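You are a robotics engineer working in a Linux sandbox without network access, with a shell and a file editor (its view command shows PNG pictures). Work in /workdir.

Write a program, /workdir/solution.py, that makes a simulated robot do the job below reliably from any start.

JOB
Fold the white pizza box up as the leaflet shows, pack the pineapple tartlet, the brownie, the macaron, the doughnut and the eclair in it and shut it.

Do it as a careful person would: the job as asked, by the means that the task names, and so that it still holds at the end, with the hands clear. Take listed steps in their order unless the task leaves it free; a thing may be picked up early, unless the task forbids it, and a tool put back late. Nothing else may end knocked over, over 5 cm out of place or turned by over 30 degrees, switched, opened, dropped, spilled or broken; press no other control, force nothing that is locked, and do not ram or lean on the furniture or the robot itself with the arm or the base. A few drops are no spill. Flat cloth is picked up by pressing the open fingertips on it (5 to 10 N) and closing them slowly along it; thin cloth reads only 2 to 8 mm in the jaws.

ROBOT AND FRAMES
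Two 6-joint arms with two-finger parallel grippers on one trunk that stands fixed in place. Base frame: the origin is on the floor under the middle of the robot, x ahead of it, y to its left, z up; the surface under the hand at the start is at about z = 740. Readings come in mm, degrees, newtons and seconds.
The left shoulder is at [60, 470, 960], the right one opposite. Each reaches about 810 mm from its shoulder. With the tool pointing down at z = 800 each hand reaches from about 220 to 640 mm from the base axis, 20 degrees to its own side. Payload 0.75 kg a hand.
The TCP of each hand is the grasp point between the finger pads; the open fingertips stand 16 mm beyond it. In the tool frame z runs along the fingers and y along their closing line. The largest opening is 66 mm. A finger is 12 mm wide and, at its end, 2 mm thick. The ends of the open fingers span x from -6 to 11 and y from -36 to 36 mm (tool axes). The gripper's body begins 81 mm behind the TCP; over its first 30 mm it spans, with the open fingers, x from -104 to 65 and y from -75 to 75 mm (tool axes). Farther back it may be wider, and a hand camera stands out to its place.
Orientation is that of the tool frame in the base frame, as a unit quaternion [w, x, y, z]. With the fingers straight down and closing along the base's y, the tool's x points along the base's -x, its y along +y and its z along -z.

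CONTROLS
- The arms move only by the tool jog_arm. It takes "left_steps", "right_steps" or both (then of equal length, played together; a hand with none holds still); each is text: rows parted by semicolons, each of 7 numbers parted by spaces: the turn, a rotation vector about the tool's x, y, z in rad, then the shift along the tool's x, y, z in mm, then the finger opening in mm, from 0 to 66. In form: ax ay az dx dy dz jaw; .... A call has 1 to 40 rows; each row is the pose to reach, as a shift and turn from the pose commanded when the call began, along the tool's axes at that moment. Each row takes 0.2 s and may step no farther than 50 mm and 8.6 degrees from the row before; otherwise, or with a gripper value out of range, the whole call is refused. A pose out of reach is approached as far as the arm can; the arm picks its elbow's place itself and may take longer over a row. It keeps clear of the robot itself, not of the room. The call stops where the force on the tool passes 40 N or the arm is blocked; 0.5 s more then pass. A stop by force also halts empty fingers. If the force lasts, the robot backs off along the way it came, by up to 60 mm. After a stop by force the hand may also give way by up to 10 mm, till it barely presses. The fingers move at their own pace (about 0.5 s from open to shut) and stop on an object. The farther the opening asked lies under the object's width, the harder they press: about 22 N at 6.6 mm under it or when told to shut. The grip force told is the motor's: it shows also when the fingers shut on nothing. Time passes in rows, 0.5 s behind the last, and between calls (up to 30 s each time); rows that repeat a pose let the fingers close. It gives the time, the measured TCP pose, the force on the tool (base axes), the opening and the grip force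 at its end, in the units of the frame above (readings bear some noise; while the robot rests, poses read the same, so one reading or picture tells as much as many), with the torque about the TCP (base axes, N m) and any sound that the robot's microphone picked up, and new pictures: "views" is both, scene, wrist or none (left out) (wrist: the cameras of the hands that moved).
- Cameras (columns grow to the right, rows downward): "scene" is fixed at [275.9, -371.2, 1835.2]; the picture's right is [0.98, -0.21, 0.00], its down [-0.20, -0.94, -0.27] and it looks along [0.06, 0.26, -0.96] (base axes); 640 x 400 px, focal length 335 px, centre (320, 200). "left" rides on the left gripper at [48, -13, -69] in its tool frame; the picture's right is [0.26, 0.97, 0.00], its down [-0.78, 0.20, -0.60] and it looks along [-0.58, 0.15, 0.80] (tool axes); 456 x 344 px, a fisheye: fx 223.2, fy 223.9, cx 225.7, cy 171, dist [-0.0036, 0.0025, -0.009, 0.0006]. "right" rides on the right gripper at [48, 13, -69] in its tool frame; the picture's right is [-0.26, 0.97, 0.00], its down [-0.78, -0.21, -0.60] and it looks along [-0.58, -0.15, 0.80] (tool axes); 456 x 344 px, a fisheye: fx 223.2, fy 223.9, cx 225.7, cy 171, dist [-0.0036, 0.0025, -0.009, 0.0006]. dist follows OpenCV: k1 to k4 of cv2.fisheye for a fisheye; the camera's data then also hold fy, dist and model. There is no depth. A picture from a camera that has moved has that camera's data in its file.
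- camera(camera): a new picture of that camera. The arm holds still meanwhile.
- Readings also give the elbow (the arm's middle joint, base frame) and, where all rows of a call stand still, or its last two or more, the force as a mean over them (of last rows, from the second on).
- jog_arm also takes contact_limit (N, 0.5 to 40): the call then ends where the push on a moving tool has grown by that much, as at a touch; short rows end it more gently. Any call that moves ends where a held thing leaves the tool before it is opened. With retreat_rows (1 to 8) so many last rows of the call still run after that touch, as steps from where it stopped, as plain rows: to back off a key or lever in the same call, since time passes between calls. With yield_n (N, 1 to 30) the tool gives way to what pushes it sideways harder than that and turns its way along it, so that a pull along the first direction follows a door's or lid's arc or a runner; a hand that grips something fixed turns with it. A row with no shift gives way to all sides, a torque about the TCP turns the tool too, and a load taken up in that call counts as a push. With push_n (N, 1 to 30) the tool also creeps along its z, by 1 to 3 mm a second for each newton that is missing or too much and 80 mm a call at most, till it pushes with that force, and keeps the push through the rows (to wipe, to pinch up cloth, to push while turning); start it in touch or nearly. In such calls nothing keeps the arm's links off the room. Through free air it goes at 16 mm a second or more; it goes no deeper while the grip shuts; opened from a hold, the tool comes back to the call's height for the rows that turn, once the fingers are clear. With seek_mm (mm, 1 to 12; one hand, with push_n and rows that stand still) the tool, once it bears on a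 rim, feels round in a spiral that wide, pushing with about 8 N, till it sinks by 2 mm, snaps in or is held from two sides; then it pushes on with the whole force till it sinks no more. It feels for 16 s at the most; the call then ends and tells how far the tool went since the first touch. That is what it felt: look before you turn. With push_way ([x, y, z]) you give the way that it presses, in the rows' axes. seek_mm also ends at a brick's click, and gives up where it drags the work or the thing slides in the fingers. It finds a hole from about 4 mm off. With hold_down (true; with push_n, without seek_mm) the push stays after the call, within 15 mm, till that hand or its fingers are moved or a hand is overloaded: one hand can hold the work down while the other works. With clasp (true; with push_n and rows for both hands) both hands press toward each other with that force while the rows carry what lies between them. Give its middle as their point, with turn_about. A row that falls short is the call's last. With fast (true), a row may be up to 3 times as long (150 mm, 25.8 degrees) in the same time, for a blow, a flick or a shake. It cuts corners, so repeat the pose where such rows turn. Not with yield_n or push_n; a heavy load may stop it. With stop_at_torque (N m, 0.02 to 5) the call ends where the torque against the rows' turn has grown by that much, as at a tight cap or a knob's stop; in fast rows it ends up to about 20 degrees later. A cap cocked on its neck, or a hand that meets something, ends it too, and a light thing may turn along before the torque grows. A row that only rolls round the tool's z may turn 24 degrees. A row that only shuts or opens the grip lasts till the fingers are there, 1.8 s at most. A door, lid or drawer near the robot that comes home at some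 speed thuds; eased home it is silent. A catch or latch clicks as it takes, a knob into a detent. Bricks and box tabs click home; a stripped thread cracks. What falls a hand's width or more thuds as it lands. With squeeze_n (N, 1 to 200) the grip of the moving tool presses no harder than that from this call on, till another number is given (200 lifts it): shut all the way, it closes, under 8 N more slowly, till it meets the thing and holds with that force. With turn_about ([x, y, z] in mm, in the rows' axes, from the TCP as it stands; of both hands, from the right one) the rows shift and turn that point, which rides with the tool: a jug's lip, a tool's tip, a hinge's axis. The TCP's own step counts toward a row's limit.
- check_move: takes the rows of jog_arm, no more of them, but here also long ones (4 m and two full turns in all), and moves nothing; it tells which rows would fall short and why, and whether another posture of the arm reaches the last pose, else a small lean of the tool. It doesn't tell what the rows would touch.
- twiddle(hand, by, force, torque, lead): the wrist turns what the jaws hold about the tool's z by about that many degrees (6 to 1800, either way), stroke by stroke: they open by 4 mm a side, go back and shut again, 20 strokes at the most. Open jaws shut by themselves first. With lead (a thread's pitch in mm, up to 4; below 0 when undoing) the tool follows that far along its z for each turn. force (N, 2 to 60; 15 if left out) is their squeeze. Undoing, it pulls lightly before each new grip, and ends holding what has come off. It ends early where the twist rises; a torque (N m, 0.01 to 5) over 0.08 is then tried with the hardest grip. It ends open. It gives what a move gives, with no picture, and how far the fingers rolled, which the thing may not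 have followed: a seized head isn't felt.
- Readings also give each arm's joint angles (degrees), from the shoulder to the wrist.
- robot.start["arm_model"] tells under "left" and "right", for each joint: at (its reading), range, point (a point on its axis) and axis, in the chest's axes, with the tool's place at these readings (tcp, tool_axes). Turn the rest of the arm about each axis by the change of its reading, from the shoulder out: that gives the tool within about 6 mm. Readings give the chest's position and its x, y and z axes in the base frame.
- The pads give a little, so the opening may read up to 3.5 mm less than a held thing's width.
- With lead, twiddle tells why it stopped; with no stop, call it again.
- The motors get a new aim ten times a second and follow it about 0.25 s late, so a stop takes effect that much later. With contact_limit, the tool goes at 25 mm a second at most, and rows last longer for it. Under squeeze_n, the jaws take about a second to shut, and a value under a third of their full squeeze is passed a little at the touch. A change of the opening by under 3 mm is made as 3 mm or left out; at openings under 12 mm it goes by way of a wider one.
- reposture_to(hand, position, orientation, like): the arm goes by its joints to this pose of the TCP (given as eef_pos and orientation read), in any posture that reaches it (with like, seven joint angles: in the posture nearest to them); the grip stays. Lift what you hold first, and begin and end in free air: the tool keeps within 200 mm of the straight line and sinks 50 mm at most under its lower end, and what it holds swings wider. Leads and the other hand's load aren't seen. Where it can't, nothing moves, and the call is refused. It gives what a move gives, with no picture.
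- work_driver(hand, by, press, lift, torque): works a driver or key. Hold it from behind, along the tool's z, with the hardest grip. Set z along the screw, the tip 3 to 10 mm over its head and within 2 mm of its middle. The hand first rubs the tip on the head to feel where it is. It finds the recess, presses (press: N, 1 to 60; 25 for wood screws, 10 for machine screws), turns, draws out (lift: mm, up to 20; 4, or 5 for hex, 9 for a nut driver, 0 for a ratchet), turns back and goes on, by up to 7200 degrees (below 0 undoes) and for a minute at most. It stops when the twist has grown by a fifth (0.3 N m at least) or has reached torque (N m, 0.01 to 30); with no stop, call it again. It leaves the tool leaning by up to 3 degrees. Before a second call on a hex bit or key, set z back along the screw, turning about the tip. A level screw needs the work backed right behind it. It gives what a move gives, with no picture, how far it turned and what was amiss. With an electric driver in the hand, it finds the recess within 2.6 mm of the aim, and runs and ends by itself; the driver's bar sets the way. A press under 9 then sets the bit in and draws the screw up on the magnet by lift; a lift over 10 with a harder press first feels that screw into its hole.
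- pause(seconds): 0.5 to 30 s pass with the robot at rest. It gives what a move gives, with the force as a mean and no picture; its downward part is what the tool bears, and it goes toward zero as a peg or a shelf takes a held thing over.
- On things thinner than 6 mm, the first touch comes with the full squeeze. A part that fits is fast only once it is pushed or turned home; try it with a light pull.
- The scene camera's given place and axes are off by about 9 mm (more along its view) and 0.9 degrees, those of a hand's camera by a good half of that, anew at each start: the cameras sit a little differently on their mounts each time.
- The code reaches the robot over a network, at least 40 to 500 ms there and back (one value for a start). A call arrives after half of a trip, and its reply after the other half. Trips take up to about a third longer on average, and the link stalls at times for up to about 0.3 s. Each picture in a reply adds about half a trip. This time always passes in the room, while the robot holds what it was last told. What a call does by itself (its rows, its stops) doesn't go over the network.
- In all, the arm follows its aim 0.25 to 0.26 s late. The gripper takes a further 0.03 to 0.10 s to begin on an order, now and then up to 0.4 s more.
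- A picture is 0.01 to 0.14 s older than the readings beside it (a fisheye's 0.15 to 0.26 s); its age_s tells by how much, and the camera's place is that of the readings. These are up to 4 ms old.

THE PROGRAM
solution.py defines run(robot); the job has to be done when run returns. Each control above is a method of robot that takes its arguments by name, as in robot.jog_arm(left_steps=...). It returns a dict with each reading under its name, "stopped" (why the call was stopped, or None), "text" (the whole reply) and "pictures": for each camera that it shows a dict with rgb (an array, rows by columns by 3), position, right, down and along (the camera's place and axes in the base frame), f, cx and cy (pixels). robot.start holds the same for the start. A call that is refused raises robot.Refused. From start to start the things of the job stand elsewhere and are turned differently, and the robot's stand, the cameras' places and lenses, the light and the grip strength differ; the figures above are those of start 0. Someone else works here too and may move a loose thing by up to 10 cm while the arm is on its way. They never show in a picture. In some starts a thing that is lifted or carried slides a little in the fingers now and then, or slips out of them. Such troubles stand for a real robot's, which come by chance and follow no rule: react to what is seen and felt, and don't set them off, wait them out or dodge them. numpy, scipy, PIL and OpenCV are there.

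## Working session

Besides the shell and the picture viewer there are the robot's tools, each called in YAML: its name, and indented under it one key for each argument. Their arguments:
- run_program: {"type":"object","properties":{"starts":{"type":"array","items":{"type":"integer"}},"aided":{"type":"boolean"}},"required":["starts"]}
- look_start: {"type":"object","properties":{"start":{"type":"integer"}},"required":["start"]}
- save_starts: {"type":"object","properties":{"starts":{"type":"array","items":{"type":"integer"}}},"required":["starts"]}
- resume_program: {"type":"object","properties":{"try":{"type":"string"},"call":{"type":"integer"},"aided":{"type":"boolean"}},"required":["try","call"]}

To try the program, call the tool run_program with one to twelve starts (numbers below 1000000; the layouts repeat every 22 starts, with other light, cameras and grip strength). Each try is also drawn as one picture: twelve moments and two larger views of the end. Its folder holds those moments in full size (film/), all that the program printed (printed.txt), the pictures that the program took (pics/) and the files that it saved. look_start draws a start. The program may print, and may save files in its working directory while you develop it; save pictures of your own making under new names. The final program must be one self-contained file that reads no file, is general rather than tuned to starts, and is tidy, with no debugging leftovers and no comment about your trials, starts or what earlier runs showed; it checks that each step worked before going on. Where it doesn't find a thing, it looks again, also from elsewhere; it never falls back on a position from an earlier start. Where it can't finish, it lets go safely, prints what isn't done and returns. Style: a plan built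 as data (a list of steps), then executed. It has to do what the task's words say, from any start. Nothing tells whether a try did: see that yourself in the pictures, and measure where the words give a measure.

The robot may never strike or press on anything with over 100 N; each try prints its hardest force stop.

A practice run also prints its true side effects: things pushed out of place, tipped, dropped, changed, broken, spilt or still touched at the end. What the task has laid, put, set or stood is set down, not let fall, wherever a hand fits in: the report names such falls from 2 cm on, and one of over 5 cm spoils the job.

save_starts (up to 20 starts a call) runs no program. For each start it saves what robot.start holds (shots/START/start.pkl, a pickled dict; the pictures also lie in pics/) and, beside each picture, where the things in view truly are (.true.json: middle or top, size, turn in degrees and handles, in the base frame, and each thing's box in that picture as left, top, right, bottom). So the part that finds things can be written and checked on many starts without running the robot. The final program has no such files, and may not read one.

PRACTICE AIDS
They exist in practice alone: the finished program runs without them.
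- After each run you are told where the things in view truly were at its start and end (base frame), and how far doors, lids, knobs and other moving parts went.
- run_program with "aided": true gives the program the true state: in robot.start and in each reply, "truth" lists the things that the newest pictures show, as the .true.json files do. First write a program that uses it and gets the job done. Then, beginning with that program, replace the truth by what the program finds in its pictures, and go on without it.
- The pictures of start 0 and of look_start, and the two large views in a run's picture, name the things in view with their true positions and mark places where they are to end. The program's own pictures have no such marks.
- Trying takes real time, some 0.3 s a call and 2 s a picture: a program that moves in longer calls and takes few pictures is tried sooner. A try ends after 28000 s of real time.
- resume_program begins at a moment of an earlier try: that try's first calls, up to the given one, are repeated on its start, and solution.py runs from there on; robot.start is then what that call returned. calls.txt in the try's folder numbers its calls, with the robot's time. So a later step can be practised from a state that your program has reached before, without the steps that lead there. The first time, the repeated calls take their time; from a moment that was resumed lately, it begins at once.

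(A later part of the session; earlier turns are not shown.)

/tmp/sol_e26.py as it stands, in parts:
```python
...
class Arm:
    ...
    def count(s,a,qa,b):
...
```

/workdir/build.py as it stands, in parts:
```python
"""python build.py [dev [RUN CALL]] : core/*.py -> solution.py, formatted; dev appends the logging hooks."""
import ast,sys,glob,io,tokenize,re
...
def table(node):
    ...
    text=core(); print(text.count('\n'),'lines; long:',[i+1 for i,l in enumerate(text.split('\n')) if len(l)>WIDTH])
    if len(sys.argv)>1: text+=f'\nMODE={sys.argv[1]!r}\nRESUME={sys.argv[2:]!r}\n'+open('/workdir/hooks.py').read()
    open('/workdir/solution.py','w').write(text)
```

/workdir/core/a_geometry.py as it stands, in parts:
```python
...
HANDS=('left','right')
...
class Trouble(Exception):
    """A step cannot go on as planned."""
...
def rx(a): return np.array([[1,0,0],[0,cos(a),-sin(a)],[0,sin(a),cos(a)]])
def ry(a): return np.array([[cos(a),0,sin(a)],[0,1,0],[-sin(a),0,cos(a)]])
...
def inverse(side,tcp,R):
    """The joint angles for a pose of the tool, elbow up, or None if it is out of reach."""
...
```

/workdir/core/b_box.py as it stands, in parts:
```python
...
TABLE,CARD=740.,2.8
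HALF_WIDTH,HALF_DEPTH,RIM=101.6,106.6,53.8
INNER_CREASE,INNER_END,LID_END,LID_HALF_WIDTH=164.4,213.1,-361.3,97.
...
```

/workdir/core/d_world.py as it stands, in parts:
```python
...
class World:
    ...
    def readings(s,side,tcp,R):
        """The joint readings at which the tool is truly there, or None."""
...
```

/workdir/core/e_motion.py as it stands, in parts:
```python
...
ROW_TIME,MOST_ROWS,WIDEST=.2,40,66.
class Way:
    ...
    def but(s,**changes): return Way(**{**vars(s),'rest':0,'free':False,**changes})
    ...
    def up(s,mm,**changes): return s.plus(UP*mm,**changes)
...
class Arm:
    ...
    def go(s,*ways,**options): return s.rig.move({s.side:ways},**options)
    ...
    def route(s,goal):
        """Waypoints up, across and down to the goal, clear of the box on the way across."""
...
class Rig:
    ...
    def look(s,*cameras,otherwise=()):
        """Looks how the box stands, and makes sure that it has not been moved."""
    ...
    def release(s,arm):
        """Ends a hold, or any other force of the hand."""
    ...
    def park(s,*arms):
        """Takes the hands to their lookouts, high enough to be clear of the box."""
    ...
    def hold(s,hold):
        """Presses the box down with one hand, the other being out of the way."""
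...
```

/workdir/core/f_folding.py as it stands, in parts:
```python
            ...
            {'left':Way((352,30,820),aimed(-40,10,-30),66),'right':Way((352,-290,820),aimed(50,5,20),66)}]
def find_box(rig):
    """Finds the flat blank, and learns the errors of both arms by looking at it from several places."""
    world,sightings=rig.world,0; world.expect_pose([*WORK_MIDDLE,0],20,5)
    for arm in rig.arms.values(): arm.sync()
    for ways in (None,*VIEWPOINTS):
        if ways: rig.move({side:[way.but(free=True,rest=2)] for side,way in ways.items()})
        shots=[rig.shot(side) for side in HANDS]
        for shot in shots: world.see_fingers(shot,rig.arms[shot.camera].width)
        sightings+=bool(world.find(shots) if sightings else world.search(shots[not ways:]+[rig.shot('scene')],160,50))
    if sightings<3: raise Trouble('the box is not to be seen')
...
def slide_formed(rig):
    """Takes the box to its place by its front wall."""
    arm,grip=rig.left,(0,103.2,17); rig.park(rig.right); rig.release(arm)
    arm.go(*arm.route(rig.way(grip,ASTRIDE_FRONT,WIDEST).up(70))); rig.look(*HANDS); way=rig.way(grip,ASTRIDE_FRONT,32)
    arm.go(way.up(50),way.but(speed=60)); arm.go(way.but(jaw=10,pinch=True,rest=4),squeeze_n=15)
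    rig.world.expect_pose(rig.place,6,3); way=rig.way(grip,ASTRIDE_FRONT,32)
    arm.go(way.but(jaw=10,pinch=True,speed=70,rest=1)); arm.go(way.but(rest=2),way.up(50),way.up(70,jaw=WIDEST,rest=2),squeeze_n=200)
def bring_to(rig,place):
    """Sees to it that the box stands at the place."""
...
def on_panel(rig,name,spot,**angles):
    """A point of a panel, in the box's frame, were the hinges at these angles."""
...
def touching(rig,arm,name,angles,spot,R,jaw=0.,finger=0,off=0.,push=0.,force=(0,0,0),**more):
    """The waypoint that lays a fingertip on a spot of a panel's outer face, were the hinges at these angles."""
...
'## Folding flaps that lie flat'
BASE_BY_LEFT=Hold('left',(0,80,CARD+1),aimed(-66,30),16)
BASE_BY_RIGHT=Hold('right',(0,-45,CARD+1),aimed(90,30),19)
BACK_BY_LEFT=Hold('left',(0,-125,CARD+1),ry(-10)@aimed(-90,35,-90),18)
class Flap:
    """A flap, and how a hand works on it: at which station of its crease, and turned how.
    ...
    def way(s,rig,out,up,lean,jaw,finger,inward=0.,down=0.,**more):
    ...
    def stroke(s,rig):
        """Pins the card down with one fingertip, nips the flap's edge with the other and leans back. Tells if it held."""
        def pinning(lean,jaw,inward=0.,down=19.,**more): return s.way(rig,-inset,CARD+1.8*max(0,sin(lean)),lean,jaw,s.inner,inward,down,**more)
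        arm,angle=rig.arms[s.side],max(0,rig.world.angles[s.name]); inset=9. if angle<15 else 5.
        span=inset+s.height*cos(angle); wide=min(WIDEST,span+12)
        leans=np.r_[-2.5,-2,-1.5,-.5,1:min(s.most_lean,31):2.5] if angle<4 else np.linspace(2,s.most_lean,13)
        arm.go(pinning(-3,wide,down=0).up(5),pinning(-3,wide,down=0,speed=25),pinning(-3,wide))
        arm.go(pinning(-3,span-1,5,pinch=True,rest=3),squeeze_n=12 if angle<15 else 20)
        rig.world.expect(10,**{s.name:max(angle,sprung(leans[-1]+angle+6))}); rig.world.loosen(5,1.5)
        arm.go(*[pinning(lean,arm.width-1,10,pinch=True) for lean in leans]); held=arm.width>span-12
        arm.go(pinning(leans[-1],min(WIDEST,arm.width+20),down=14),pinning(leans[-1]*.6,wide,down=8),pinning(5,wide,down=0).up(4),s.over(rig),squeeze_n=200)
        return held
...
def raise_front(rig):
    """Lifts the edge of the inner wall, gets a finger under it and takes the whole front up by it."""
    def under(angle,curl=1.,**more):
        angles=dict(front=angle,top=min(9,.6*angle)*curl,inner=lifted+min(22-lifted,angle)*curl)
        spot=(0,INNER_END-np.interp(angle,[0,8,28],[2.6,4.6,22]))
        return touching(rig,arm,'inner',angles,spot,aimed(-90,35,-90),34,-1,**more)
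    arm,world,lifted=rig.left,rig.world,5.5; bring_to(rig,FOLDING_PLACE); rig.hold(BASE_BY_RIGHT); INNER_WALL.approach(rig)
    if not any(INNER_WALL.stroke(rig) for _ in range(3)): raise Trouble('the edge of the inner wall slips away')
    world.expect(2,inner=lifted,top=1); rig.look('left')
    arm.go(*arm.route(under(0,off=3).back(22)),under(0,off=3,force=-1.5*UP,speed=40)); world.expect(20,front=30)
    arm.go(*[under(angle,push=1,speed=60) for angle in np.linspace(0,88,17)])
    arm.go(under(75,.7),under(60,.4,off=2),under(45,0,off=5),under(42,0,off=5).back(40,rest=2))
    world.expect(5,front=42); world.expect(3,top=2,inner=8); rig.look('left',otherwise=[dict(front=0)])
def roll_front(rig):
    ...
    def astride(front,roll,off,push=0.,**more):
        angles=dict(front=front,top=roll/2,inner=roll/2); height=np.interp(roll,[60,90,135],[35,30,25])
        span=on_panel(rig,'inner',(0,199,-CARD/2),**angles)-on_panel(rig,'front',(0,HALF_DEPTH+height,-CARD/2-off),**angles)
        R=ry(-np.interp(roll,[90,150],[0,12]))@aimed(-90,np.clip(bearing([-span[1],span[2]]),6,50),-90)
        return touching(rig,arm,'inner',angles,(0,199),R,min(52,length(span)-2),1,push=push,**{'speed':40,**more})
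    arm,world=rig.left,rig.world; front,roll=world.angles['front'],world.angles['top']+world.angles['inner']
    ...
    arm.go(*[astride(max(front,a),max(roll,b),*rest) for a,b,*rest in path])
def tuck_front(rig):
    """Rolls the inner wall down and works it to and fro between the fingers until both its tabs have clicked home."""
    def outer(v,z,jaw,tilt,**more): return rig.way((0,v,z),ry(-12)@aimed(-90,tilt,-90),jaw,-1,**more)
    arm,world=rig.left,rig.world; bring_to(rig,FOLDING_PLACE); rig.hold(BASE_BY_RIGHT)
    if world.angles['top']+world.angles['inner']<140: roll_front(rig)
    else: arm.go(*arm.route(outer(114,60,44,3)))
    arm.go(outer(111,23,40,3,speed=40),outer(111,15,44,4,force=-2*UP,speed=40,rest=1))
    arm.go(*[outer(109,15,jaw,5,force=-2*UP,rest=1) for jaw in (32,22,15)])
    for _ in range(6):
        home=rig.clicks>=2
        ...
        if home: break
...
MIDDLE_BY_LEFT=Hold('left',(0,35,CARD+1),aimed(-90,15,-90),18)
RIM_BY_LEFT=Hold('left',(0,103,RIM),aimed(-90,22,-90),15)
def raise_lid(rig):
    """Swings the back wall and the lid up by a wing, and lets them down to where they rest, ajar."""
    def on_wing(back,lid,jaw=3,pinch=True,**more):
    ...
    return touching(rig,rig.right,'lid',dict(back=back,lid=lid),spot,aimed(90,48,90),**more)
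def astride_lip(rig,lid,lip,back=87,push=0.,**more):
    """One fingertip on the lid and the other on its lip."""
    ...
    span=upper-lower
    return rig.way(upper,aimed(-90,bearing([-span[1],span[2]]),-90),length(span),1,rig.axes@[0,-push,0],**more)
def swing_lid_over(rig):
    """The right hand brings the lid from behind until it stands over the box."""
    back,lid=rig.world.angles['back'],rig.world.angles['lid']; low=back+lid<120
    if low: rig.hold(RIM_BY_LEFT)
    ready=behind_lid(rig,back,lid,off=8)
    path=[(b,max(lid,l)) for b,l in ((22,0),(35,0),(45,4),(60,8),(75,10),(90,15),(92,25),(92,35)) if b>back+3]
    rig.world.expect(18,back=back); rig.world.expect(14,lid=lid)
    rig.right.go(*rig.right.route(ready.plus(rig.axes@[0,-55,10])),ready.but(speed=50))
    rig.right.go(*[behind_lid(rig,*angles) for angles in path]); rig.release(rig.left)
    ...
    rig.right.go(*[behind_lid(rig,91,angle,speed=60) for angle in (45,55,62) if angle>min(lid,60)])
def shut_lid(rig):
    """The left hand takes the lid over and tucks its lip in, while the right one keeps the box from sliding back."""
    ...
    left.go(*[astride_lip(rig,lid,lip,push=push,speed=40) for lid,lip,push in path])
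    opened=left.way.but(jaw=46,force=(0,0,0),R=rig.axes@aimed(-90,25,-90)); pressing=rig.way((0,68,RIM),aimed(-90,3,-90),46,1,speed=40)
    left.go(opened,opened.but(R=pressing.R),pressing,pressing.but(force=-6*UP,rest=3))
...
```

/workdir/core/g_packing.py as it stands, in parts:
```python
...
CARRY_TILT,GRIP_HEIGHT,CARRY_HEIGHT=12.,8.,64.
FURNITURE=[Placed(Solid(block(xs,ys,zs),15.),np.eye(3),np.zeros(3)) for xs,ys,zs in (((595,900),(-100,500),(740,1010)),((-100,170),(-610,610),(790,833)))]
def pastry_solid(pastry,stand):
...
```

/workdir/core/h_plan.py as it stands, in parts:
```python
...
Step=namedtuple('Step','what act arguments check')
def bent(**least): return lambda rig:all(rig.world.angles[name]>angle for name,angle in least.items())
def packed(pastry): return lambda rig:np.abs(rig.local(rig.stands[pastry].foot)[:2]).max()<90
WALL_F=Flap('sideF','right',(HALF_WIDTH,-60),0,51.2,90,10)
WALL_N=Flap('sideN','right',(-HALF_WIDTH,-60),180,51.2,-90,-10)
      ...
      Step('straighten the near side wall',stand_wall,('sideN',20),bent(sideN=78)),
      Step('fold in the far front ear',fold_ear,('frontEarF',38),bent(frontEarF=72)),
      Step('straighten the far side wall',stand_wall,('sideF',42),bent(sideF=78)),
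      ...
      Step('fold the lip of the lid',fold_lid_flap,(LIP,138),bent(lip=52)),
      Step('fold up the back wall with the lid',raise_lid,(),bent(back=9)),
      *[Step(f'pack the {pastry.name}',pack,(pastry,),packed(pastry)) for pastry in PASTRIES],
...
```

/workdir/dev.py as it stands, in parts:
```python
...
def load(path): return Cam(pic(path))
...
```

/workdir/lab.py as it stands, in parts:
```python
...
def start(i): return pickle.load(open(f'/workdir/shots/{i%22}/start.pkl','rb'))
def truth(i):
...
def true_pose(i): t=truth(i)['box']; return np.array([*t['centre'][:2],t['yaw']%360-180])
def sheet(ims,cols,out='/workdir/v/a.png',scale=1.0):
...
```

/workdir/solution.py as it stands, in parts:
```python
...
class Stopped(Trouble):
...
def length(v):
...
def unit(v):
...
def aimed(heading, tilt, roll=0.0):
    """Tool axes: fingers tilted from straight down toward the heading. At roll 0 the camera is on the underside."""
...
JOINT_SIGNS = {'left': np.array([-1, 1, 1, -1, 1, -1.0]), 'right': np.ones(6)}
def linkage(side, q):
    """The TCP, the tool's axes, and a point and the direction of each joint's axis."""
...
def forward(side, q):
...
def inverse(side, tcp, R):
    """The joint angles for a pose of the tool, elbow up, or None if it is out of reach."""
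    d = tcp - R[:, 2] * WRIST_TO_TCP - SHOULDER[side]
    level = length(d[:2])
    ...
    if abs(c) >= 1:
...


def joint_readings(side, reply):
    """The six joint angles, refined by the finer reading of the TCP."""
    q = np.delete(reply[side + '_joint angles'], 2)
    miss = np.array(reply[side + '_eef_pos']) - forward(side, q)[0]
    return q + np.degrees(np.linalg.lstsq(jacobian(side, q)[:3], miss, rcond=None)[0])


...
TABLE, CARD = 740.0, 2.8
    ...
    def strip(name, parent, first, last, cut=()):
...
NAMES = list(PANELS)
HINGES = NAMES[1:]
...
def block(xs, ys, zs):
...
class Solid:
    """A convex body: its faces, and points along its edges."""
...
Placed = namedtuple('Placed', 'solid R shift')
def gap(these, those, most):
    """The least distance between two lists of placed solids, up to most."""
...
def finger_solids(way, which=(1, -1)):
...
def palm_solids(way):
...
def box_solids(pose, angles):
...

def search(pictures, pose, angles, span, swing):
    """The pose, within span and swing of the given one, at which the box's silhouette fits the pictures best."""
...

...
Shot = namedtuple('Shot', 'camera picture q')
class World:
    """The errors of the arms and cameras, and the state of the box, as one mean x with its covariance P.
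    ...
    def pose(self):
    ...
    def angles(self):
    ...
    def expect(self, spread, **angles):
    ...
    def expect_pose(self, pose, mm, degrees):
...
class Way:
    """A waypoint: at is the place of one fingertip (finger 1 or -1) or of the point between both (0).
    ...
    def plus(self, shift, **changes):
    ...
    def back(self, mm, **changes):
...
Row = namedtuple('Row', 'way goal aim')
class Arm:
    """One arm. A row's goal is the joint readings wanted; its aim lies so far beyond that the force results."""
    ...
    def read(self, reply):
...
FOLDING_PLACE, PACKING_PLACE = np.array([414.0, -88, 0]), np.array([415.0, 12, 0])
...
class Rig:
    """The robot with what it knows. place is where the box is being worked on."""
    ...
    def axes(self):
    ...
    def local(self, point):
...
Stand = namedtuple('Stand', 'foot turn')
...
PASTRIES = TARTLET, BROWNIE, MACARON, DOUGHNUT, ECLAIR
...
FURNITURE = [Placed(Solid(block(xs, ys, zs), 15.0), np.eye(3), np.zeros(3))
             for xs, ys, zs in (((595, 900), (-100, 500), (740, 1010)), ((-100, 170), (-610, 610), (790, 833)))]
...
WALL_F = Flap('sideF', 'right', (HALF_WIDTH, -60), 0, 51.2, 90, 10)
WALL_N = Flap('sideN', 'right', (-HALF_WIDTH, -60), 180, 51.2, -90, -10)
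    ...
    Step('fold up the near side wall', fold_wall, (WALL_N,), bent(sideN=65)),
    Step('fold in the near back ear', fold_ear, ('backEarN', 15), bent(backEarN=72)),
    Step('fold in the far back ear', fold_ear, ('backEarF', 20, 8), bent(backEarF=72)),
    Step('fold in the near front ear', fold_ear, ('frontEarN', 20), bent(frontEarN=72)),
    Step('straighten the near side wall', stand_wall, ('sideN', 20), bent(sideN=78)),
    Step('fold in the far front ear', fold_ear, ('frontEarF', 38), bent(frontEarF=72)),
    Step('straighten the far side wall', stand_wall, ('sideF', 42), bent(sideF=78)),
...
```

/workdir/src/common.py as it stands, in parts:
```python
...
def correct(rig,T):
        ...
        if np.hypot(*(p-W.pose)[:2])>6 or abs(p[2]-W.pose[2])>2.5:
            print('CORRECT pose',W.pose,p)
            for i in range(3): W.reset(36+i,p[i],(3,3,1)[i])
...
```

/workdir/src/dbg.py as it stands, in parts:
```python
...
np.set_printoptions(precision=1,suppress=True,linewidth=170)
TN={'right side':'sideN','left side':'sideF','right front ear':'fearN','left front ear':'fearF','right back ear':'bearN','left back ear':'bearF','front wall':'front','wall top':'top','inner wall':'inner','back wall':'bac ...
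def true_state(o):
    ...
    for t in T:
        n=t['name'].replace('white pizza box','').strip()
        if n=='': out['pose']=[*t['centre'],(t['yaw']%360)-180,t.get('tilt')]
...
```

```bash
cd /workdir && python - <<'E'
p='/workdir/core/f_folding.py'; t=open(p).read()
for a,b in (("aimed(-90,35,-90),34,-1,","aimed(-90,35,-90),34,1,"),("min(52,length(span)-2),1,","min(52,length(span)-2),-1,"),("aimed(-90,tilt,-90),jaw,-1,","aimed(-90,tilt,-90),jaw,1,"),("length(span),1,rig.axes","length(span),-1,rig.axes"),("aimed(-90,3,-90),46,1,","aimed(-90,3,-90),46,-1,"),("nips the flap's edge with the other and leans back. Tells if it held.","nips the edge with the other and leans back. Tells if it held.")):
    assert a in t,a; t=t.replace(a,b)
open(p,'w').write(t)
E
cat > hooks.py <<'E'
import pickle,traceback,time as _time,os
np.set_printoptions(precision=1,suppress=True,linewidth=200)
TN={'right side':'sideN','left side':'sideF','right front ear':'frontEarN','left front ear':'frontEarF','right back ear':'backEarN','left back ear':'backEarF','front wall':'front','wall top':'top','inner wall':'inner','back wall':'back','right lid wing':'wingN','left lid wing':'wingF','lid flap':'lip'}
class D: n=0; truth={}; things={}; shown={}; rig=None; skip=[]; done=[]; raw={}; gauge=np.array([4.,-2,0]); t=0; note=''
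def true_state(o):
    T=o.get('truth') or []; out={}; D.fresh=[]
    if isinstance(T,dict): T=T['things']
    for t in T:
        n=t['name'].replace('white pizza box','').strip()
        if n=='': out['pose']=np.array([*t['centre'][:2],t['yaw']%360-180]); out['tilt']=t.get('tilt')
        elif 'now' in t: out[TN.get(n,n)]=t['now']
        else: D.things[n]=t; D.fresh.append(n)
    return out
def ints(v): return ','.join('%d'%round(x) for x in v)
def log(*a):
    with open('log.txt','a') as f: print(*a,file=f)
class Counted:
    def __init__(s,robot): s.robot=robot
    def __getattr__(s,k):
        v=getattr(s.robot,k)
        if k in ('start','Refused'): return v
        def call(**kw):
            o=v(**kw); D.n+=1; D.truth=true_state(o); D.t=o.get('t',D.t); D.kw=kw
            if k=='camera': D.raw[kw['camera']]=dict(o['pictures'][kw['camera']])
            return o
        return call
def where():
    f=[x for x in traceback.extract_stack() if x.filename.endswith('solution.py') and x.lineno<CORE_LINES and x.name not in ('move','go','take','run','attempt','<genexpr>')]
    return '%s:%d'%(f[-1].name,f[-1].lineno) if f else ''
def changes():
    T=D.truth; out=[]
    if 'pose' in T and (np.abs(T['pose']-D.shown.get('pose',0)).max()>.5 or T['tilt']): out.append('P'+ints(T['pose'])+(' TILT%s'%T['tilt'] if T['tilt'] else '')); D.shown['pose']=T['pose']
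    for k in HINGES:
        if k in T and abs(T[k]-D.shown.get(k,0))>1.5: out.append('%s=%.0f'%(k,T[k])); D.shown[k]=T[k]
    return out
_take=Rig.take
def take(s,o):
    _take(s,o); out=['#%d t%.0f'%(D.n,D.t),where()]
    for k,a in s.arms.items():
        if k+'_steps' in D.kw:
            h,g=a.here,a.way; out.append(f"|{k[0]} {ints(s.local(h.at))} off {ints(s.axes.T@(h.at-g.at))} w{a.width:.0f}/{g.jaw:.0f} F {ints(o[k+'_ft_force'])}")
    log(*out,*changes(),*[l[:170] for l in o['text'].split('\n') if 'heard' in l or 'out of reach' in l],*(['STOP',o['stopped'][:110]] if o['stopped'] else []))
Rig.take=take
def correct(W):
    T=D.truth
    if 'pose' in T:
        p=T['pose']+D.gauge
        if length((p-W.pose)[:2])>9 or abs(p[2]-W.pose[2])>3: log('   CORRECT pose',W.pose,p); W.expect_pose(p,3,1)
    for k,v in T.items():
        if k in HINGES and abs(v-W.angles[k])>9: log('   CORRECT',k,round(W.angles[k]),v); W.expect(3.,**{k:v})
_find=World.find
def find(W,shots,otherwise=()):
    pickle.dump(dict(x=W.x,P=W.P,mounts=W.mounts,shots=[(s.camera,D.raw[s.camera],s.q) for s in shots],truth=D.truth,known=dict(D.shown),otherwise=otherwise,where=where()),open(f'see{D.n}.pkl','wb'))
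    t0=_time.process_time(); f=_find(W,shots,otherwise); T=D.truth; sp=np.sqrt(np.diag(W.P))[W.BOX[3:]]
    bad=[f'{k}={v:.0f}~{s:.0f}({T[k]:.0f})' for (k,v),s in zip(W.angles.items(),sp) if k in T and abs(v-T[k])>3]
    log('  see',D.n,'+'.join(s.camera[0] for s in shots),f and '%d %.2f m%.0f'%(len(f.marks['kind']),f.share,f.merit),W.pose,'err',W.pose-T['pose'] if 'pose' in T else '?',*bad,'%.1fs'%(_time.process_time()-t0))
    if f and 'pose' in T and 'find_box' in where(): D.gauge=(W.pose-T['pose'])*[1,1,0]
    if 'fix' in MODE and 'find_box' not in where(): correct(W); return f or True
    return f
World.find=find
if 'p' in MODE.split('+'):
    def find_pastries(rig,*a):
        for p in PASTRIES:
            if p.name in D.things and (p not in rig.stands or p.name in D.fresh):
                t=D.things[p.name]; rig.stands[p]=Stand(np.r_[t['centre'][:2]+D.gauge[:2],t['foot_top_z'][0]],t['yaw']+90)
_attempt=attempt
ARM=('command','trend','slack','holding')
def state(rig):
    holds={id(v):k for k,v in globals().items() if isinstance(v,Hold)}
    arms={k:dict(command=a.command,trend=a.trend,slack=a.slack,holding=holds.get(id(a.holding)),row=(vars(a.row.way),a.row.goal,a.row.aim),q=a.q,width=a.width) for k,a in rig.arms.items()}
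    return dict(x=rig.world.x,P=rig.world.P,mounts=rig.world.mounts,arms=arms,packing=rig.place is PACKING_PLACE,clicks=rig.clicks,stands={p.name:tuple(v) for p,v in rig.stands.items()},done=list(D.done),gauge=D.gauge,things=D.things,shown=D.shown)
def attempt(rig,step):
    if step.what in D.skip: D.skip.remove(step.what); D.done.append(step.what); return True
    if STOP and STOP in step.what: raise SystemExit
    D.done=[w for w in D.done if w!=step.what]
    pickle.dump(state(rig),open(f'st{D.n}.pkl','wb')); log('== STEP',step.what,'at call',D.n); ok=_attempt(rig,step)
    if ok: D.done.append(step.what)
    else: log('== FAILED',step.what); D.fails=getattr(D,'fails',0)+1
    if D.fails>=MOST_FAILS if not ok else False: raise SystemExit
    return ok
_print=print
def print(*a,**k):
    if 'file' not in k: log('PRINT',*a); _print('#%d'%D.n,*[str(x)[:150] for x in a])
    else: _print(*a,**k)
def restored(robot,path):
    d=pickle.load(open(path,'rb')); start=robot.start; real=World.__init__
    def init(s,_): real(s,pickle.load(open('/workdir/shots/0/start.pkl','rb'))); s.x,s.P,s.mounts=d['x'],d['P'],d['mounts']
    World.__init__=init; _init=Rig.__init__
    class Started(Counted): start=property(lambda s:{**start,**{k+n:v for k,a in d['arms'].items() for n,v in (('_joint angles',list(np.insert(a['q'],2,0))),('_eef_pos',list(forward(k,a['q'])[0])),('_width',a['width']))}})
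    def rig_init(s,r):
        _init(s,r); s.place=PACKING_PLACE if d['packing'] else FOLDING_PLACE; s.clicks=d['clicks']; s.stands={p:Stand(*d['stands'][p.name]) for p in PASTRIES if p.name in d['stands']}
        for k,v in d['arms'].items():
            a=s.arms[k]; a.command,a.trend,a.slack=v['command'],v['trend'],v['slack']; a.holding=globals().get(v['holding']); a.row=Row(Way(**v['row'][0]),*v['row'][1:])
    Rig.__init__=rig_init; D.skip=list(d['done']); D.gauge=d['gauge']; D.things=d['things']; D.shown=d['shown']
    return Started(robot)
_run=run
def run(robot):
    true_state(robot.start)
    if RESUME: D.n=int(RESUME[1]); robot=restored(robot,f'/workdir/runs/{RESUME[0]}/st{RESUME[1]}.pkl')
    else: robot=Counted(robot)
    try: _run(robot)
    except SystemExit: pass
    _print('end t%.0f'%D.t,'cpu%.0f'%_time.process_time(),len(D.done),'steps')
E
python - <<'E'
p='/workdir/build.py'; t=open(p).read()
t=t[:t.index("    if len(sys.argv)>1")]+'''    if len(sys.argv)>1:
        o=dict(a.split('=') for a in sys.argv[2:])
        text+=f"\\nCORE_LINES={text.count(chr(10))+1}\\nMODE={sys.argv[1]!r}\\nRESUME={o['resume'].split(':') if 'resume' in o else None!r}\\nSTOP={o.get('stop')!r}\\nMOST_FAILS={o.get('fails',6)}\\n"+open('/workdir/hooks.py').read()
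    open('/workdir/solution.py','w').write(text)
'''
t=t.replace('[dev [RUN CALL]]','[MODE(dev|fix[+p]) [resume=060_start3:57] [stop=WORDS] [fails=N]]')
open(p,'w').write(t)
E
cat > dry.py <<'E'
"""python dry.py LAYOUT [limit] [f] : runs the core on ideal arms with a box that does as expected; prints small gaps."""
from lab import *
import traceback
LAY=int(sys.argv[1]); LIMIT=float(sys.argv[2]) if len(sys.argv)>2 else 8; FING='f' in sys.argv[3:]; ONLY=[a[5:] for a in sys.argv if a.startswith('only=')]
SHIFT=[np.array(eval(a[6:])) for a in sys.argv if a.startswith('shift=')]
if SHIFT: FOLDING_PLACE+=SHIFT[0]; PACKING_PLACE+=SHIFT[0]
FOREARM_SOLID=Solid(block((0,300),(-32,32),(-30,30)),12.); PARTS=['finger+','finger-','rail','wrist','mount','camera','forearm']
def solids(side,q,jaw):
    p,R,pts,ax=linkage(side,q); w=Way(p,R,jaw); w=w.plus(w.tip); x=unit(pts[3]-pts[2]); y=ax[2]*JOINT_SIGNS[side][2]
    return finger_solids(w)+palm_solids(w)+[Placed(FOREARM_SOLID,np.array([x,y,np.cross(x,y)]).T,pts[2])]
def least(A,B,most):
    return min(((gap([a],[b],most),i,j) for i,a in enumerate(A) for j,b in enumerate(B)),key=lambda t:t[0])
class Dry:
    class Refused(Exception): pass
    def __init__(s): s.start=start(LAY); s.t=0; s.calls=0; s.pics=0
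    def reply(s):
        o=dict(s.start,t=s.t,stopped=None,text='heard: click' if any(f.name=='tuck_front' for f in traceback.extract_stack()) and s.rig.left.row.way.pinch+(s.rig.left.row.way.jaw==20) else '',pictures={})
        for k,a in s.rig.arms.items():
            q=a.row.goal; o[k+'_joint angles']=list(np.insert(q,2,0)); o[k+'_eef_pos']=list(forward(k,q)[0]); o[k+'_width']=max(a.row.way.jaw,0)
        return o
    def jog_arm(s,views='none',**kw):
        rig=s.rig; W=rig.world; worst={}; n=max(len(v) for v in sent.values()); box=box_solids(W.pose,W.angles); s.calls+=1; s.t+=n*.2+.8
        def note(key,d,what):
            if d<LIMIT and (key not in worst or d<worst[key][0]): worst[key]=(round(float(d)),what,f'{i}/{n}')
        for i in (list(range(0,n,2))+[n-1] if not ONLY or any(f.name in ONLY for f in traceback.extract_stack()) else []):
            S={k:solids(k,(sent[k][i] if k in sent else a.row).goal,(sent[k][i] if k in sent else a.row).way.jaw) for k,a in rig.arms.items()}
            for k in sent:
                row=sent[k][i]; aim=solids(k,row.aim,row.way.jaw)
                d,a,b=least(aim,FURNITURE[1:],LIMIT+18); note(k+' platform-18',d-18,PARTS[a])
                d,a,b=least(S[k],FURNITURE[:1],LIMIT); note(k+' leaflet',d,PARTS[a])
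                note(k+' table',min((x.points@R.T+t)[:,2].min() for x,R,t in S[k][2:])-TABLE,'')
                d,a,b=least(S[k][2:],box,LIMIT); note(k+' body',d,PARTS[a+2]+'/'+NAMES[b])
                if FING:
                    for j,nm in enumerate(NAMES):
                        d,a,b=least(S[k][:2],box[j:j+1],4)
                        if d<4: note(k+' '+nm,d,PARTS[a])
                note(k+' q3aim-17',row.aim[2]-17,''); note(k+' q5aim',min(row.aim[4]-5,134-row.aim[4]),''); note(k+' q2',78-row.aim[1],'')
            d,a,b=least(S['left'],S['right'],LIMIT+15); note('hands-15',d-15,PARTS[a]+'/'+PARTS[b])
        f=[x for x in traceback.extract_stack() if '/core/' in x.filename and x.name not in ('move','go','<genexpr>')]
        if worst: print('  ',s.calls,f[-1].name,f[-1].lineno,*[f'| {k} {v[0]} {v[1]} {v[2]}' for k,v in worst.items()])
        sent.clear(); return s.reply()
    def camera(s,camera): s.pics+=1; return dict(pictures={camera:s.start['pictures'][camera]})
    def __getattr__(s,k): return lambda **kw:s.reply()
robot=Dry(); _init=Rig.__init__; sent={}; _text=Arm.text
def init(s,r): _init(s,r); robot.rig=s
Rig.__init__=init
def text(s,rows): sent[s.side]=rows; return _text(s,rows)
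Arm.text=text
Rig.shot=lambda s,camera:(robot.camera(camera),Shot(camera,None,None))[1]
World.see_fingers=lambda *a:None
World.find=lambda *a,**k:True
def found(s,*a): s.expect_pose(true_pose(LAY),1,1); return True
World.search=found
def find_pastries(rig,*a):
    for p in PASTRIES:
        t=truth(LAY)[p.name]; rig.stands.setdefault(p,Stand(np.r_[t['centre'][:2],744.],t['yaw']+90))
_attempt=attempt
def attempt(rig,step):
    if not ONLY: print(step.what,round(robot.t))
    return _attempt(rig,step)
run(robot); print(LAY,'time',round(robot.t),'calls',robot.calls,'pics',robot.pics,'cpu',round(time.process_time()))
E
python build.py dev && python dry.py 10 8
```

```text
1667 lines; long: []
Trouble with "fold up the far side wall": the right hand cannot reach [ 507. -148.  744.]
   37 fold_wall 118 | right leaflet 8 camera 20/26
Trouble with "fold up the far side wall": the wall does not bend far enough
   54 fold_wall 118 | right leaflet 8 camera 20/26
Trouble with "fold up the far side wall": the wall does not bend far enough
   71 fold_wall 118 | right leaflet 8 camera 20/26
Trouble with "fold up the far side wall": the wall does not bend far enough
Not done: fold up the far side wall; fold up the near side wall; fold in the near back ear; fold in the far back ear; fold in the near front ear; straighten the near side wall; fold in the far front ear; straighten the far side wall; fold up the front wall; roll the inner wall over until its tabs click; fold the near wing of the lid; fold the far wing of the lid; fold the lip of the lid; fold up the back wall with the lid; pack the pineapple tartlet; pack the brownie; pack the macaron; pack the doughnut; pack the eclair; shut the lid
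10 time 276 calls 80 pics 44 cpu 3
```

```bash
cd /workdir && sed -i 's/^from lab import \*$/exec(open("\/workdir\/lab.py").read())/' dry.py && python - <<'E'
from lab import *
class R: pose=np.array([414.,-88,0])
class G:
    world=R; axes=np.eye(3)
    def at(s,u,v,z): return np.array([414+u,-88+v,740+z])
for F in (WALL_F,Flap('sideF','right',(HALF_WIDTH,-60),0,51.2,-90,10),Flap('sideF','right',(HALF_WIDTH,-75),0,51.2,90,6),WALL_N):
  print()
  for lean in (-3,10,20,28,40,50):
    w=F.way(G(),-9,2.8,lean,55,F.inner); print(lean,inverse('right',w.tcp,w.R))
E
```

```text
-3 [ 30.1  57.6  55.5  11.2  64.9 115.8]
10 [ 32.8  48.6  73.    4.4  44.7 119.2]
20 [ 35.1  44.   83.5  -5.8  30.5 127.8]
28 [ 37.1  41.7  90.5 -23.3  20.8 144.5]
40 [  40.3   40.2   99.   -81.5   16.3 -157.8]
50 [  43.    41.1  104.2 -116.2   25.5 -123.1]

-3 [ 30.6  58.2  54.   11.1  65.7 -63.5]
10 [ 33.3  49.1  71.8   4.1  45.4 -60.1]
20 [ 35.7  44.4  82.5  -6.2  31.2 -51.4]
28 [ 37.7  42.   89.6 -23.4  21.6 -35. ]
40 [ 41.   40.5  98.1 -79.3  16.8  20.4]
50 [  43.6   41.3  103.3 -114.1   25.6   55.3]

-3 [ 30.1  57.3  55.5   7.3  66.9 117.4]
10 [ 32.8  48.3  73.1  -0.4  46.9 122.5]
20 [ 35.2  43.7  83.7 -11.6  33.3 132.7]
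28 [ 37.2  41.3  90.8 -28.9  24.3 149.7]
40 [  40.4   39.8   99.4  -77.    20.1 -162. ]
50 [  43.1   40.7  104.6 -108.9   28.  -129.5]

-3 [ 51.7  26.9 118.7   9.2  25.  133.5]
10 [ 46.1  30.1 111.   22.   40.6 120. ]
20 [ 42.5  34.  104.3  26.5  52.9 116. ]
28 [ 40.   37.9  98.5  29.   62.5 114.5]
40 [ 36.8  44.7  89.2  32.2  76.5 114.1]
50 [ 34.8  51.1  81.   35.   87.8 115. ]
```

```bash
cd /workdir && sed -i "s/(HALF_WIDTH,-60),0,51.2,90,10)/(HALF_WIDTH,-60),0,51.2,-90,10)/" core/h_plan.py && python - <<'E'
p='/workdir/dry.py'; t=open(p).read()
t=t.replace("q=a.row.goal; o[","q=a.row.goal\n            if k=='right' and any(f.name=='fold_wall' for f in traceback.extract_stack()) and a.row.way.force[2]<-8 and not a.row.way.pinch and a.row.way.jaw==45: w=a.way.up(-4); q=a.world.readings(k,w.tcp,w.R)\n            o[")
open(p,'w').write(t)
E
python dry.py 10 8
```

```text
find the box 0
fold up the far side wall 14
   15 stroke 87 | hands-15 -6 mount/mount 17/18
   16 stroke 88 | hands-15 -6 mount/mount 0/17
   19 stroke 87 | hands-15 -11 mount/mount 14/15
   20 stroke 88 | hands-15 -12 mount/mount 4/18
   21 push_over 106 | hands-15 -5 mount/mount 18/24
   22 fold_wall 113 | hands-15 -5 mount/mount 0/14
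   23 fold_wall 113 | hands-15 -7 mount/mount 2/11
   24 fold_wall 113 | hands-15 -7 mount/mount 0/11
   25 fold_wall 118 | hands-15 -7 mount/mount 4/25
fold up the near side wall 89
   26 approach 77 | right leaflet 5 mount 6/33 | hands-15 -10 mount/finger+ 14/33
fold in the near back ear 145
fold in the far back ear 160
fold in the near front ear 174
straighten the near side wall 202
fold in the far front ear 206
   54 fold_ear 137 | left leaflet -87 mount 16/17
   55 fold_ear 142 | left leaflet -87 mount 0/34
   56 fold_ear 142 | left leaflet -12 mount 0/9
straighten the far side wall 220
   57 stand_wall 149 | left leaflet -69 mount 14/15
fold up the front wall 224
   58 approach 77 | left leaflet -69 mount 0/16
roll the inner wall over until its tabs click 253
   67 roll_front 176 | left body -7 camera/inner 22/23
   68 tuck_front 183 | left body -10 camera/inner 2/7 | hands-15 2 rail/mount 4/7
   69 tuck_front 184 | left body -17 camera/inner 5/6 | hands-15 7 rail/mount 0/6
   70 tuck_front 187 | left body -17 camera/inner 11/12 | hands-15 1 rail/mount 8/12
   71 tuck_front 187 | left body -17 camera/inner 11/12 | hands-15 1 rail/mount 8/12
   72 tuck_front 187 | left body -17 camera/inner 11/12 | hands-15 1 rail/mount 8/12
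   73 tuck_front 189 | left body -16 camera/inner 0/8 | hands-15 1 rail/mount 6/8
fold the near wing of the lid 279
   74 release 162 | hands-15 1 rail/mount 0/10
   75 park 169 | hands-15 -6 rail/mount 0/11
fold the far wing of the lid 347
fold the lip of the lid 392
fold up the back wall with the lid 432
Trouble with "fold up the back wall with the lid": the right hand cannot reach [ 323. -108.  923.]
fold up the back wall with the lid 475
Trouble with "fold up the back wall with the lid": the right hand cannot reach [323. -96. 924.]
fold up the back wall with the lid 511
Trouble with "fold up the back wall with the lid": the right hand cannot reach [323. -96. 924.]
fold up the back wall with the lid 548
Trouble with "fold up the back wall with the lid": the right hand cannot reach [323. -96. 924.]
Not done: fold up the back wall with the lid; pack the pineapple tartlet; pack the brownie; pack the macaron; pack the doughnut; pack the eclair; shut the lid
10 time 593 calls 161 pics 82 cpu 7
```

```bash
cd /workdir && python - <<'E'
from lab import *
for i in range(22):
    T=truth(i); t=[(k,v['centre'],v['size'],v['yaw'],v.get('tilt')) for k,v in T.items() if not k.startswith('box') and k not in [p.name for p in PASTRIES]+['baking tray']]
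    print(i,t)
sheet([start(i)['pictures']['scene']['rgb'] for i in (0,5,9,10)],2)
E
```

```text
0 []
1 []
2 []
3 []
4 []
5 []
6 []
7 []
8 []
9 []
10 []
11 []
12 []
13 []
14 [('leaflet', [710.0, 214.0, 873.0], [420.0, 193.0, 265.0], -85.0, 0)]
15 []
16 []
17 []
18 []
19 [('leaflet', [752.0, 117.0, 873.0], [420.0, 193.0, 265.0], -94.0, 0)]
20 []
21 []
```

View /workdir/v/a.png

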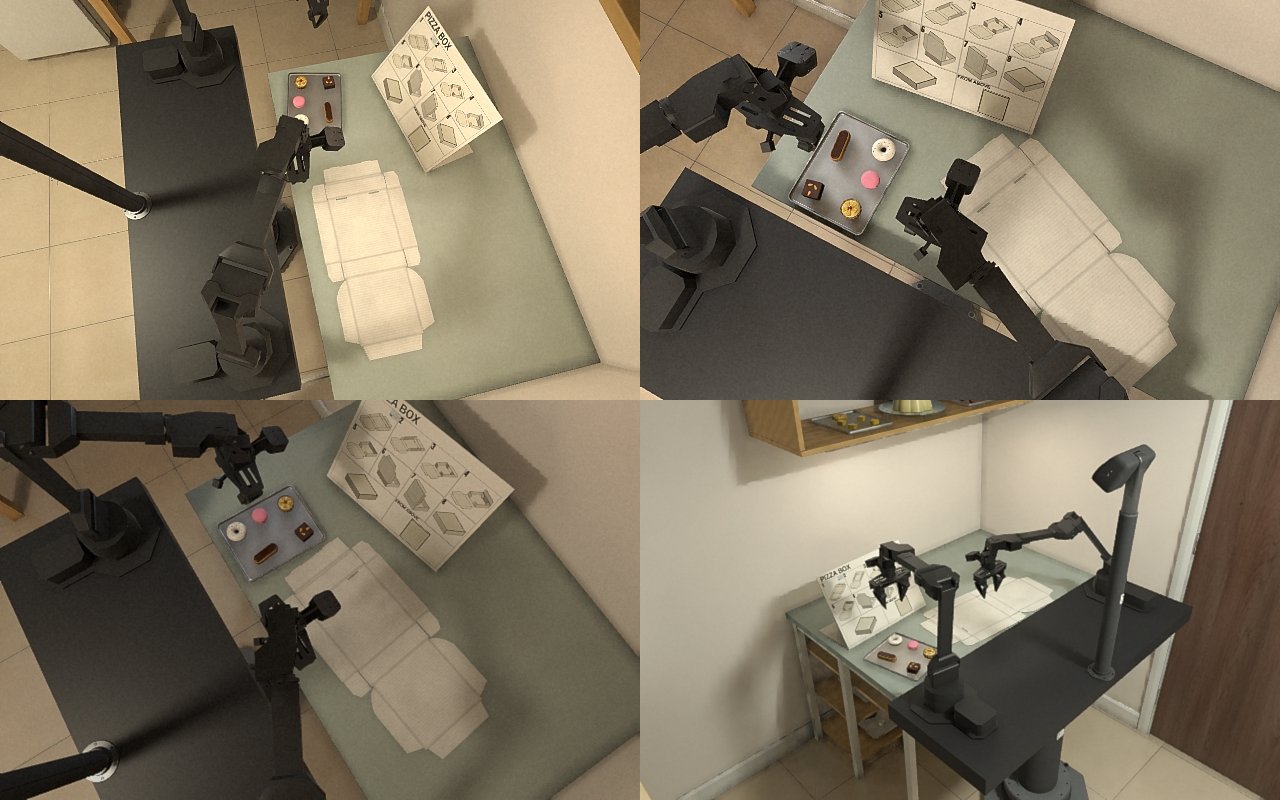

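```bash
cd /workdir && python - <<'E'
def sub(p,*pairs):
    t=open(p).read()
    for a,b in pairs:
        assert a in t,a; t=t.replace(a,b)
    open(p,'w').write(t)
sub('core/g_packing.py',("FURNITURE=[Placed(Solid(block(xs,ys,zs),15.),np.eye(3),np.zeros(3)) for xs,ys,zs in (((595,900),(-100,500),(740,1010)),((-100,170),(-610,610),(790,833)))]",
"LEAFLET=np.vstack([block((590,900),(-100,500),(TABLE,)),block((780,900),(-100,500),(TABLE+265,))])\nPLATFORM=block((-100,170),(-610,610),(790,833))\nFURNITURE=[Placed(Solid(corners,15.),np.eye(3),np.zeros(3)) for corners in (LEAFLET,PLATFORM)]"))
sub('core/f_folding.py',("(0,80,CARD+1),aimed(-66,30),16","(0,84,CARD+1),aimed(-75,28,-90),17"),("(0,-45,CARD+1),aimed(90,30),19","(0,-45,CARD+1),aimed(90,28,90),19"))
t=open('core/f_folding.py').read(); a=t.index('def raise_lid'); b=t.index('def astride_lip')
t=t[:a]+'''def lift_lid(rig):
    """Swings the lid up by a wing, so far that it stays off the table."""
    def on_wing(back,lid,jaw=3,pinch=True,**more):
        point=on_panel(rig,'wingN',(-LID_HALF_WIDTH-26,-290,0),back=back,lid=lid,wingN=101)
        return rig.way(point,rx(-.43*(back+lid))@ry(8-back/10)@aimed(180,0,-90),jaw,pinch=pinch,**more)
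    arm,world=rig.right,rig.world; bring_to(rig,PACKING_PLACE); rig.hold(MIDDLE_BY_LEFT); start=max(0,world.angles['back'])
    arm.go(*arm.route(on_wing(start,0,WIDEST,False).up(45,rest=2))); rig.look('right')
    arm.go(on_wing(start,0,46,False,speed=50)); arm.go(on_wing(start,0,rest=6),squeeze_n=12); world.expect(7,back=8)
    if arm.width<.5: raise Trouble('the wing is not between the fingers')
    arm.go(*[on_wing(back,back*.2) for back in np.linspace(start+5,67,8)],slips=0)
    arm.go(*[on_wing(back,back*.1) for back in (50,35,20)],slips=0); clear=on_wing(20,0,40,False,rest=2)
    arm.go(clear,clear.back(50,rest=2),squeeze_n=200); world.expect(5,back=14); world.expect(3,lid=0)
    rig.park(arm); rig.look(*HANDS,otherwise=[dict(back=0)])
def behind_lid(rig,back,lid,**more):
    spot=(0,LID_END+np.interp(back+lid,[5,30,45,105,155],[5,12,14,60,130]))
    return touching(rig,rig.right,'lid',dict(back=back,lid=lid),spot,aimed(90,48,90),**more)
def push_lid(rig,path):
    """Gets behind the lid with the right hand, and pushes it through those angles of the path that lie ahead."""
    back,lid=rig.world.angles['back'],rig.world.angles['lid']; ready=behind_lid(rig,back,lid,off=min(9,back/3))
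    rig.right.go(*rig.right.route(ready.plus(rig.axes@[0,-55,10])),ready.but(speed=50))
    rig.world.expect(15,back=max(back,35)); rig.world.expect(4+path[-1][1]/3,lid=max(lid,path[-1][1]/2))
    rig.right.go(ready,*[behind_lid(rig,max(a,back),max(b,lid)) for a,b in path if a>back+3 or b>lid+3])
BACK_WALL_UP=((20,2),(35,4),(45,6),(60,8),(75,11),(91,15))
def raise_back(rig):
    """Pushes the back wall upright by the lid, and lets both down to where they rest."""
    bring_to(rig,PACKING_PLACE); rig.hold(MIDDLE_BY_LEFT); push_lid(rig,BACK_WALL_UP); clear=behind_lid(rig,22,2,off=6)
    rig.right.go(*[behind_lid(rig,back,4) for back in (75,60,45,33)],clear,clear.plus(rig.axes@[0,-55,10]))
    rig.world.expect(4,back=24); rig.world.expect(3,lid=4); rig.park(rig.right); rig.look(*HANDS,otherwise=[dict(back=10,lid=0)])
'''+t[b:]
a=t.index('def swing_lid_over'); b=t.index('def shut_lid')
t=t[:a]+'''def swing_lid_over(rig):
    """The right hand brings the lid from behind until it stands over the box."""
    low=rig.world.angles['back']+rig.world.angles['lid']<120
    if low: rig.hold(RIM_BY_LEFT)
    push_lid(rig,BACK_WALL_UP+((92,25),(92,35))); rig.release(rig.left)
    if low: rig.left.go(rig.left.way.plus(rig.axes@[0,25,15]),rig.way((0,170,150),aimed(-90,20,-90),45))
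    rig.right.go(*[behind_lid(rig,91,angle,speed=60) for angle in ((45,55,62) if low else (62,))])
'''+t[b:]
open('core/f_folding.py','w').write(t)
sub('core/h_plan.py',("      Step('fold up the back wall with the lid',raise_lid,(),bent(back=9)),","      Step('lift the lid off the table',lift_lid,(),bent(back=6)),\n      Step('fold up the back wall with the lid',raise_back,(),bent(back=16)),"),("('frontEarF',38)","('frontEarF',34,10)"))
E
python dry.py 10 8
```

```text
find the box 0
fold up the far side wall 14
   19 stroke 87 | hands-15 6 rail/mount 14/15
   20 stroke 88 | hands-15 5 rail/mount 4/18
fold up the near side wall 91
fold in the near back ear 146
fold in the far back ear 161
fold in the near front ear 175
   49 hold 176 | right body 4 camera/backEarN 6/17
straighten the near side wall 204
fold in the far front ear 208
   54 fold_ear 137 | left leaflet 2 mount 14/17
Trouble with "fold in the far front ear": the left hand cannot reach [578.   1. 763.]
   55 let_go 185 | left leaflet 2 mount 0/6
   56 release 162 | right body 6 camera/backEarN 0/10
   57 let_go 185 | right body 6 camera/backEarN 0/6
fold in the far front ear 227
   61 hold 176 | right body 6 camera/backEarN 6/17
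straighten the far side wall 249
fold up the front wall 252
roll the inner wall over until its tabs click 281
   75 roll_front 176 | left body -7 camera/inner 22/23
   76 tuck_front 183 | left body -10 camera/inner 2/7
   77 tuck_front 184 | left body -17 camera/inner 5/6
   78 tuck_front 187 | left body -17 camera/inner 11/12
   79 tuck_front 187 | left body -17 camera/inner 11/12
   80 tuck_front 187 | left body -17 camera/inner 11/12
   81 tuck_front 189 | left body -16 camera/inner 0/8
fold the near wing of the lid 307
   82 release 162 | right body 6 camera/backEarN 0/10
fold the far wing of the lid 377
fold the lip of the lid 421
lift the lid off the table 461
fold up the back wall with the lid 502
   136 push_lid 217 | right body 7 rail/lip 14/19
pack the pineapple tartlet 523
pack the brownie 545
pack the macaron 564
pack the doughnut 581
pack the eclair 599
shut the lid 619
   173 push_lid 217 | right body -2 rail/lip 12/20
   176 swing_lid_over 235 | right body 0 forearm/lip 5/6
   178 shut_lid 241 | right body -32 wrist/lid 6/15
   182 shut_lid 246 | right body -18 mount/lid 0/2
The box is folded, packed and shut.
10 time 671 calls 184 pics 82 cpu 8
```

```bash
cd /workdir && sed -i "s/(0,-45,CARD+1),aimed(90,28,90),19/(0,-42,CARD+1),aimed(90,23,90),19/" core/f_folding.py && for s in "[-8,0,0]" "[-16,0,0]" "[-24,0,0]"; do echo $s; python dry.py 10 8 "shift=$s" only=fold_wall only=fold_ear only=stand_wall only=hold only=park only=tuck_front | grep -v "camera/inner"; done
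```

```text
[-8,0,0]
   19 stroke 87 | hands-15 6 rail/mount 14/15
   20 stroke 88 | hands-15 5 rail/mount 4/18
   27 stroke 84 | right platform-18 4 finger- 11/12
   28 stroke 85 | right platform-18 7 finger- 0/6
   31 stroke 84 | right platform-18 4 finger- 11/12
   32 stroke 85 | right platform-18 7 finger- 0/6
   41 fold_ear 142 | right platform-18 3 camera 2/35
   49 hold 176 | right body 7 camera/backEarN 6/17
   51 fold_ear 142 | left platform-18 1 camera 4/34
   54 fold_ear 137 | left leaflet 6 mount 14/17
   55 fold_ear 142 | left leaflet -12 mount 4/33
   57 stand_wall 149 | left leaflet 3 mount 12/15
   75 park 169 | hands-15 1 rail/rail 2/19
The box is folded, packed and shut.
10 time 644 calls 176 pics 76 cpu 6
[-16,0,0]
   19 stroke 87 | hands-15 6 rail/mount 14/15
   20 stroke 88 | hands-15 5 rail/mount 4/18
   26 approach 77 | right platform-18 3 rail 30/33
   27 stroke 84 | right platform-18 -3 finger- 11/12
   28 stroke 85 | right platform-18 0 rail 0/6
   29 stroke 87 | right platform-18 7 rail 0/18
   30 stroke 88 | right platform-18 3 rail 14/17
   31 stroke 84 | right platform-18 -3 finger- 11/12
   32 stroke 85 | right platform-18 0 rail 0/6
   35 push_over 106 | right platform-18 1 rail 4/24
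   41 fold_ear 142 | right platform-18 -5 camera 4/35
   49 hold 176 | right body 7 camera/backEarN 6/17
   51 fold_ear 142 | left platform-18 -7 camera 4/34
   55 fold_ear 142 | left leaflet -10 mount 4/32
   75 park 169 | hands-15 1 rail/rail 2/19
The box is folded, packed and shut.
10 time 644 calls 176 pics 76 cpu 6
[-24,0,0]
   19 stroke 87 | hands-15 6 rail/mount 14/15
   20 stroke 88 | hands-15 5 rail/mount 4/18
   26 approach 77 | right platform-18 -2 rail 32/33
   27 stroke 84 | right platform-18 -10 rail 11/12
   28 stroke 85 | right platform-18 -8 rail 0/6
   29 stroke 87 | right platform-18 -1 rail 0/18
   30 stroke 88 | right platform-18 -2 rail 16/17
   31 stroke 84 | right platform-18 -10 rail 11/12
   32 stroke 85 | right platform-18 -8 rail 0/6
   33 stroke 87 | right platform-18 3 rail 0/15
   34 stroke 88 | right platform-18 2 rail 14/18
   35 push_over 106 | right platform-18 -2 rail 4/24
   41 fold_ear 142 | right platform-18 -13 camera 4/35
   49 hold 176 | right body 7 camera/backEarN 6/17
   51 fold_ear 142 | left platform-18 -15 camera 4/34
   53 stand_wall 149 | left platform-18 2 camera 6/15
   55 fold_ear 142 | left leaflet -6 mount 4/32
   75 park 169 | hands-15 1 rail/rail 2/19
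The box is folded, packed and shut.
10 time 645 calls 176 pics 76 cpu 6
```

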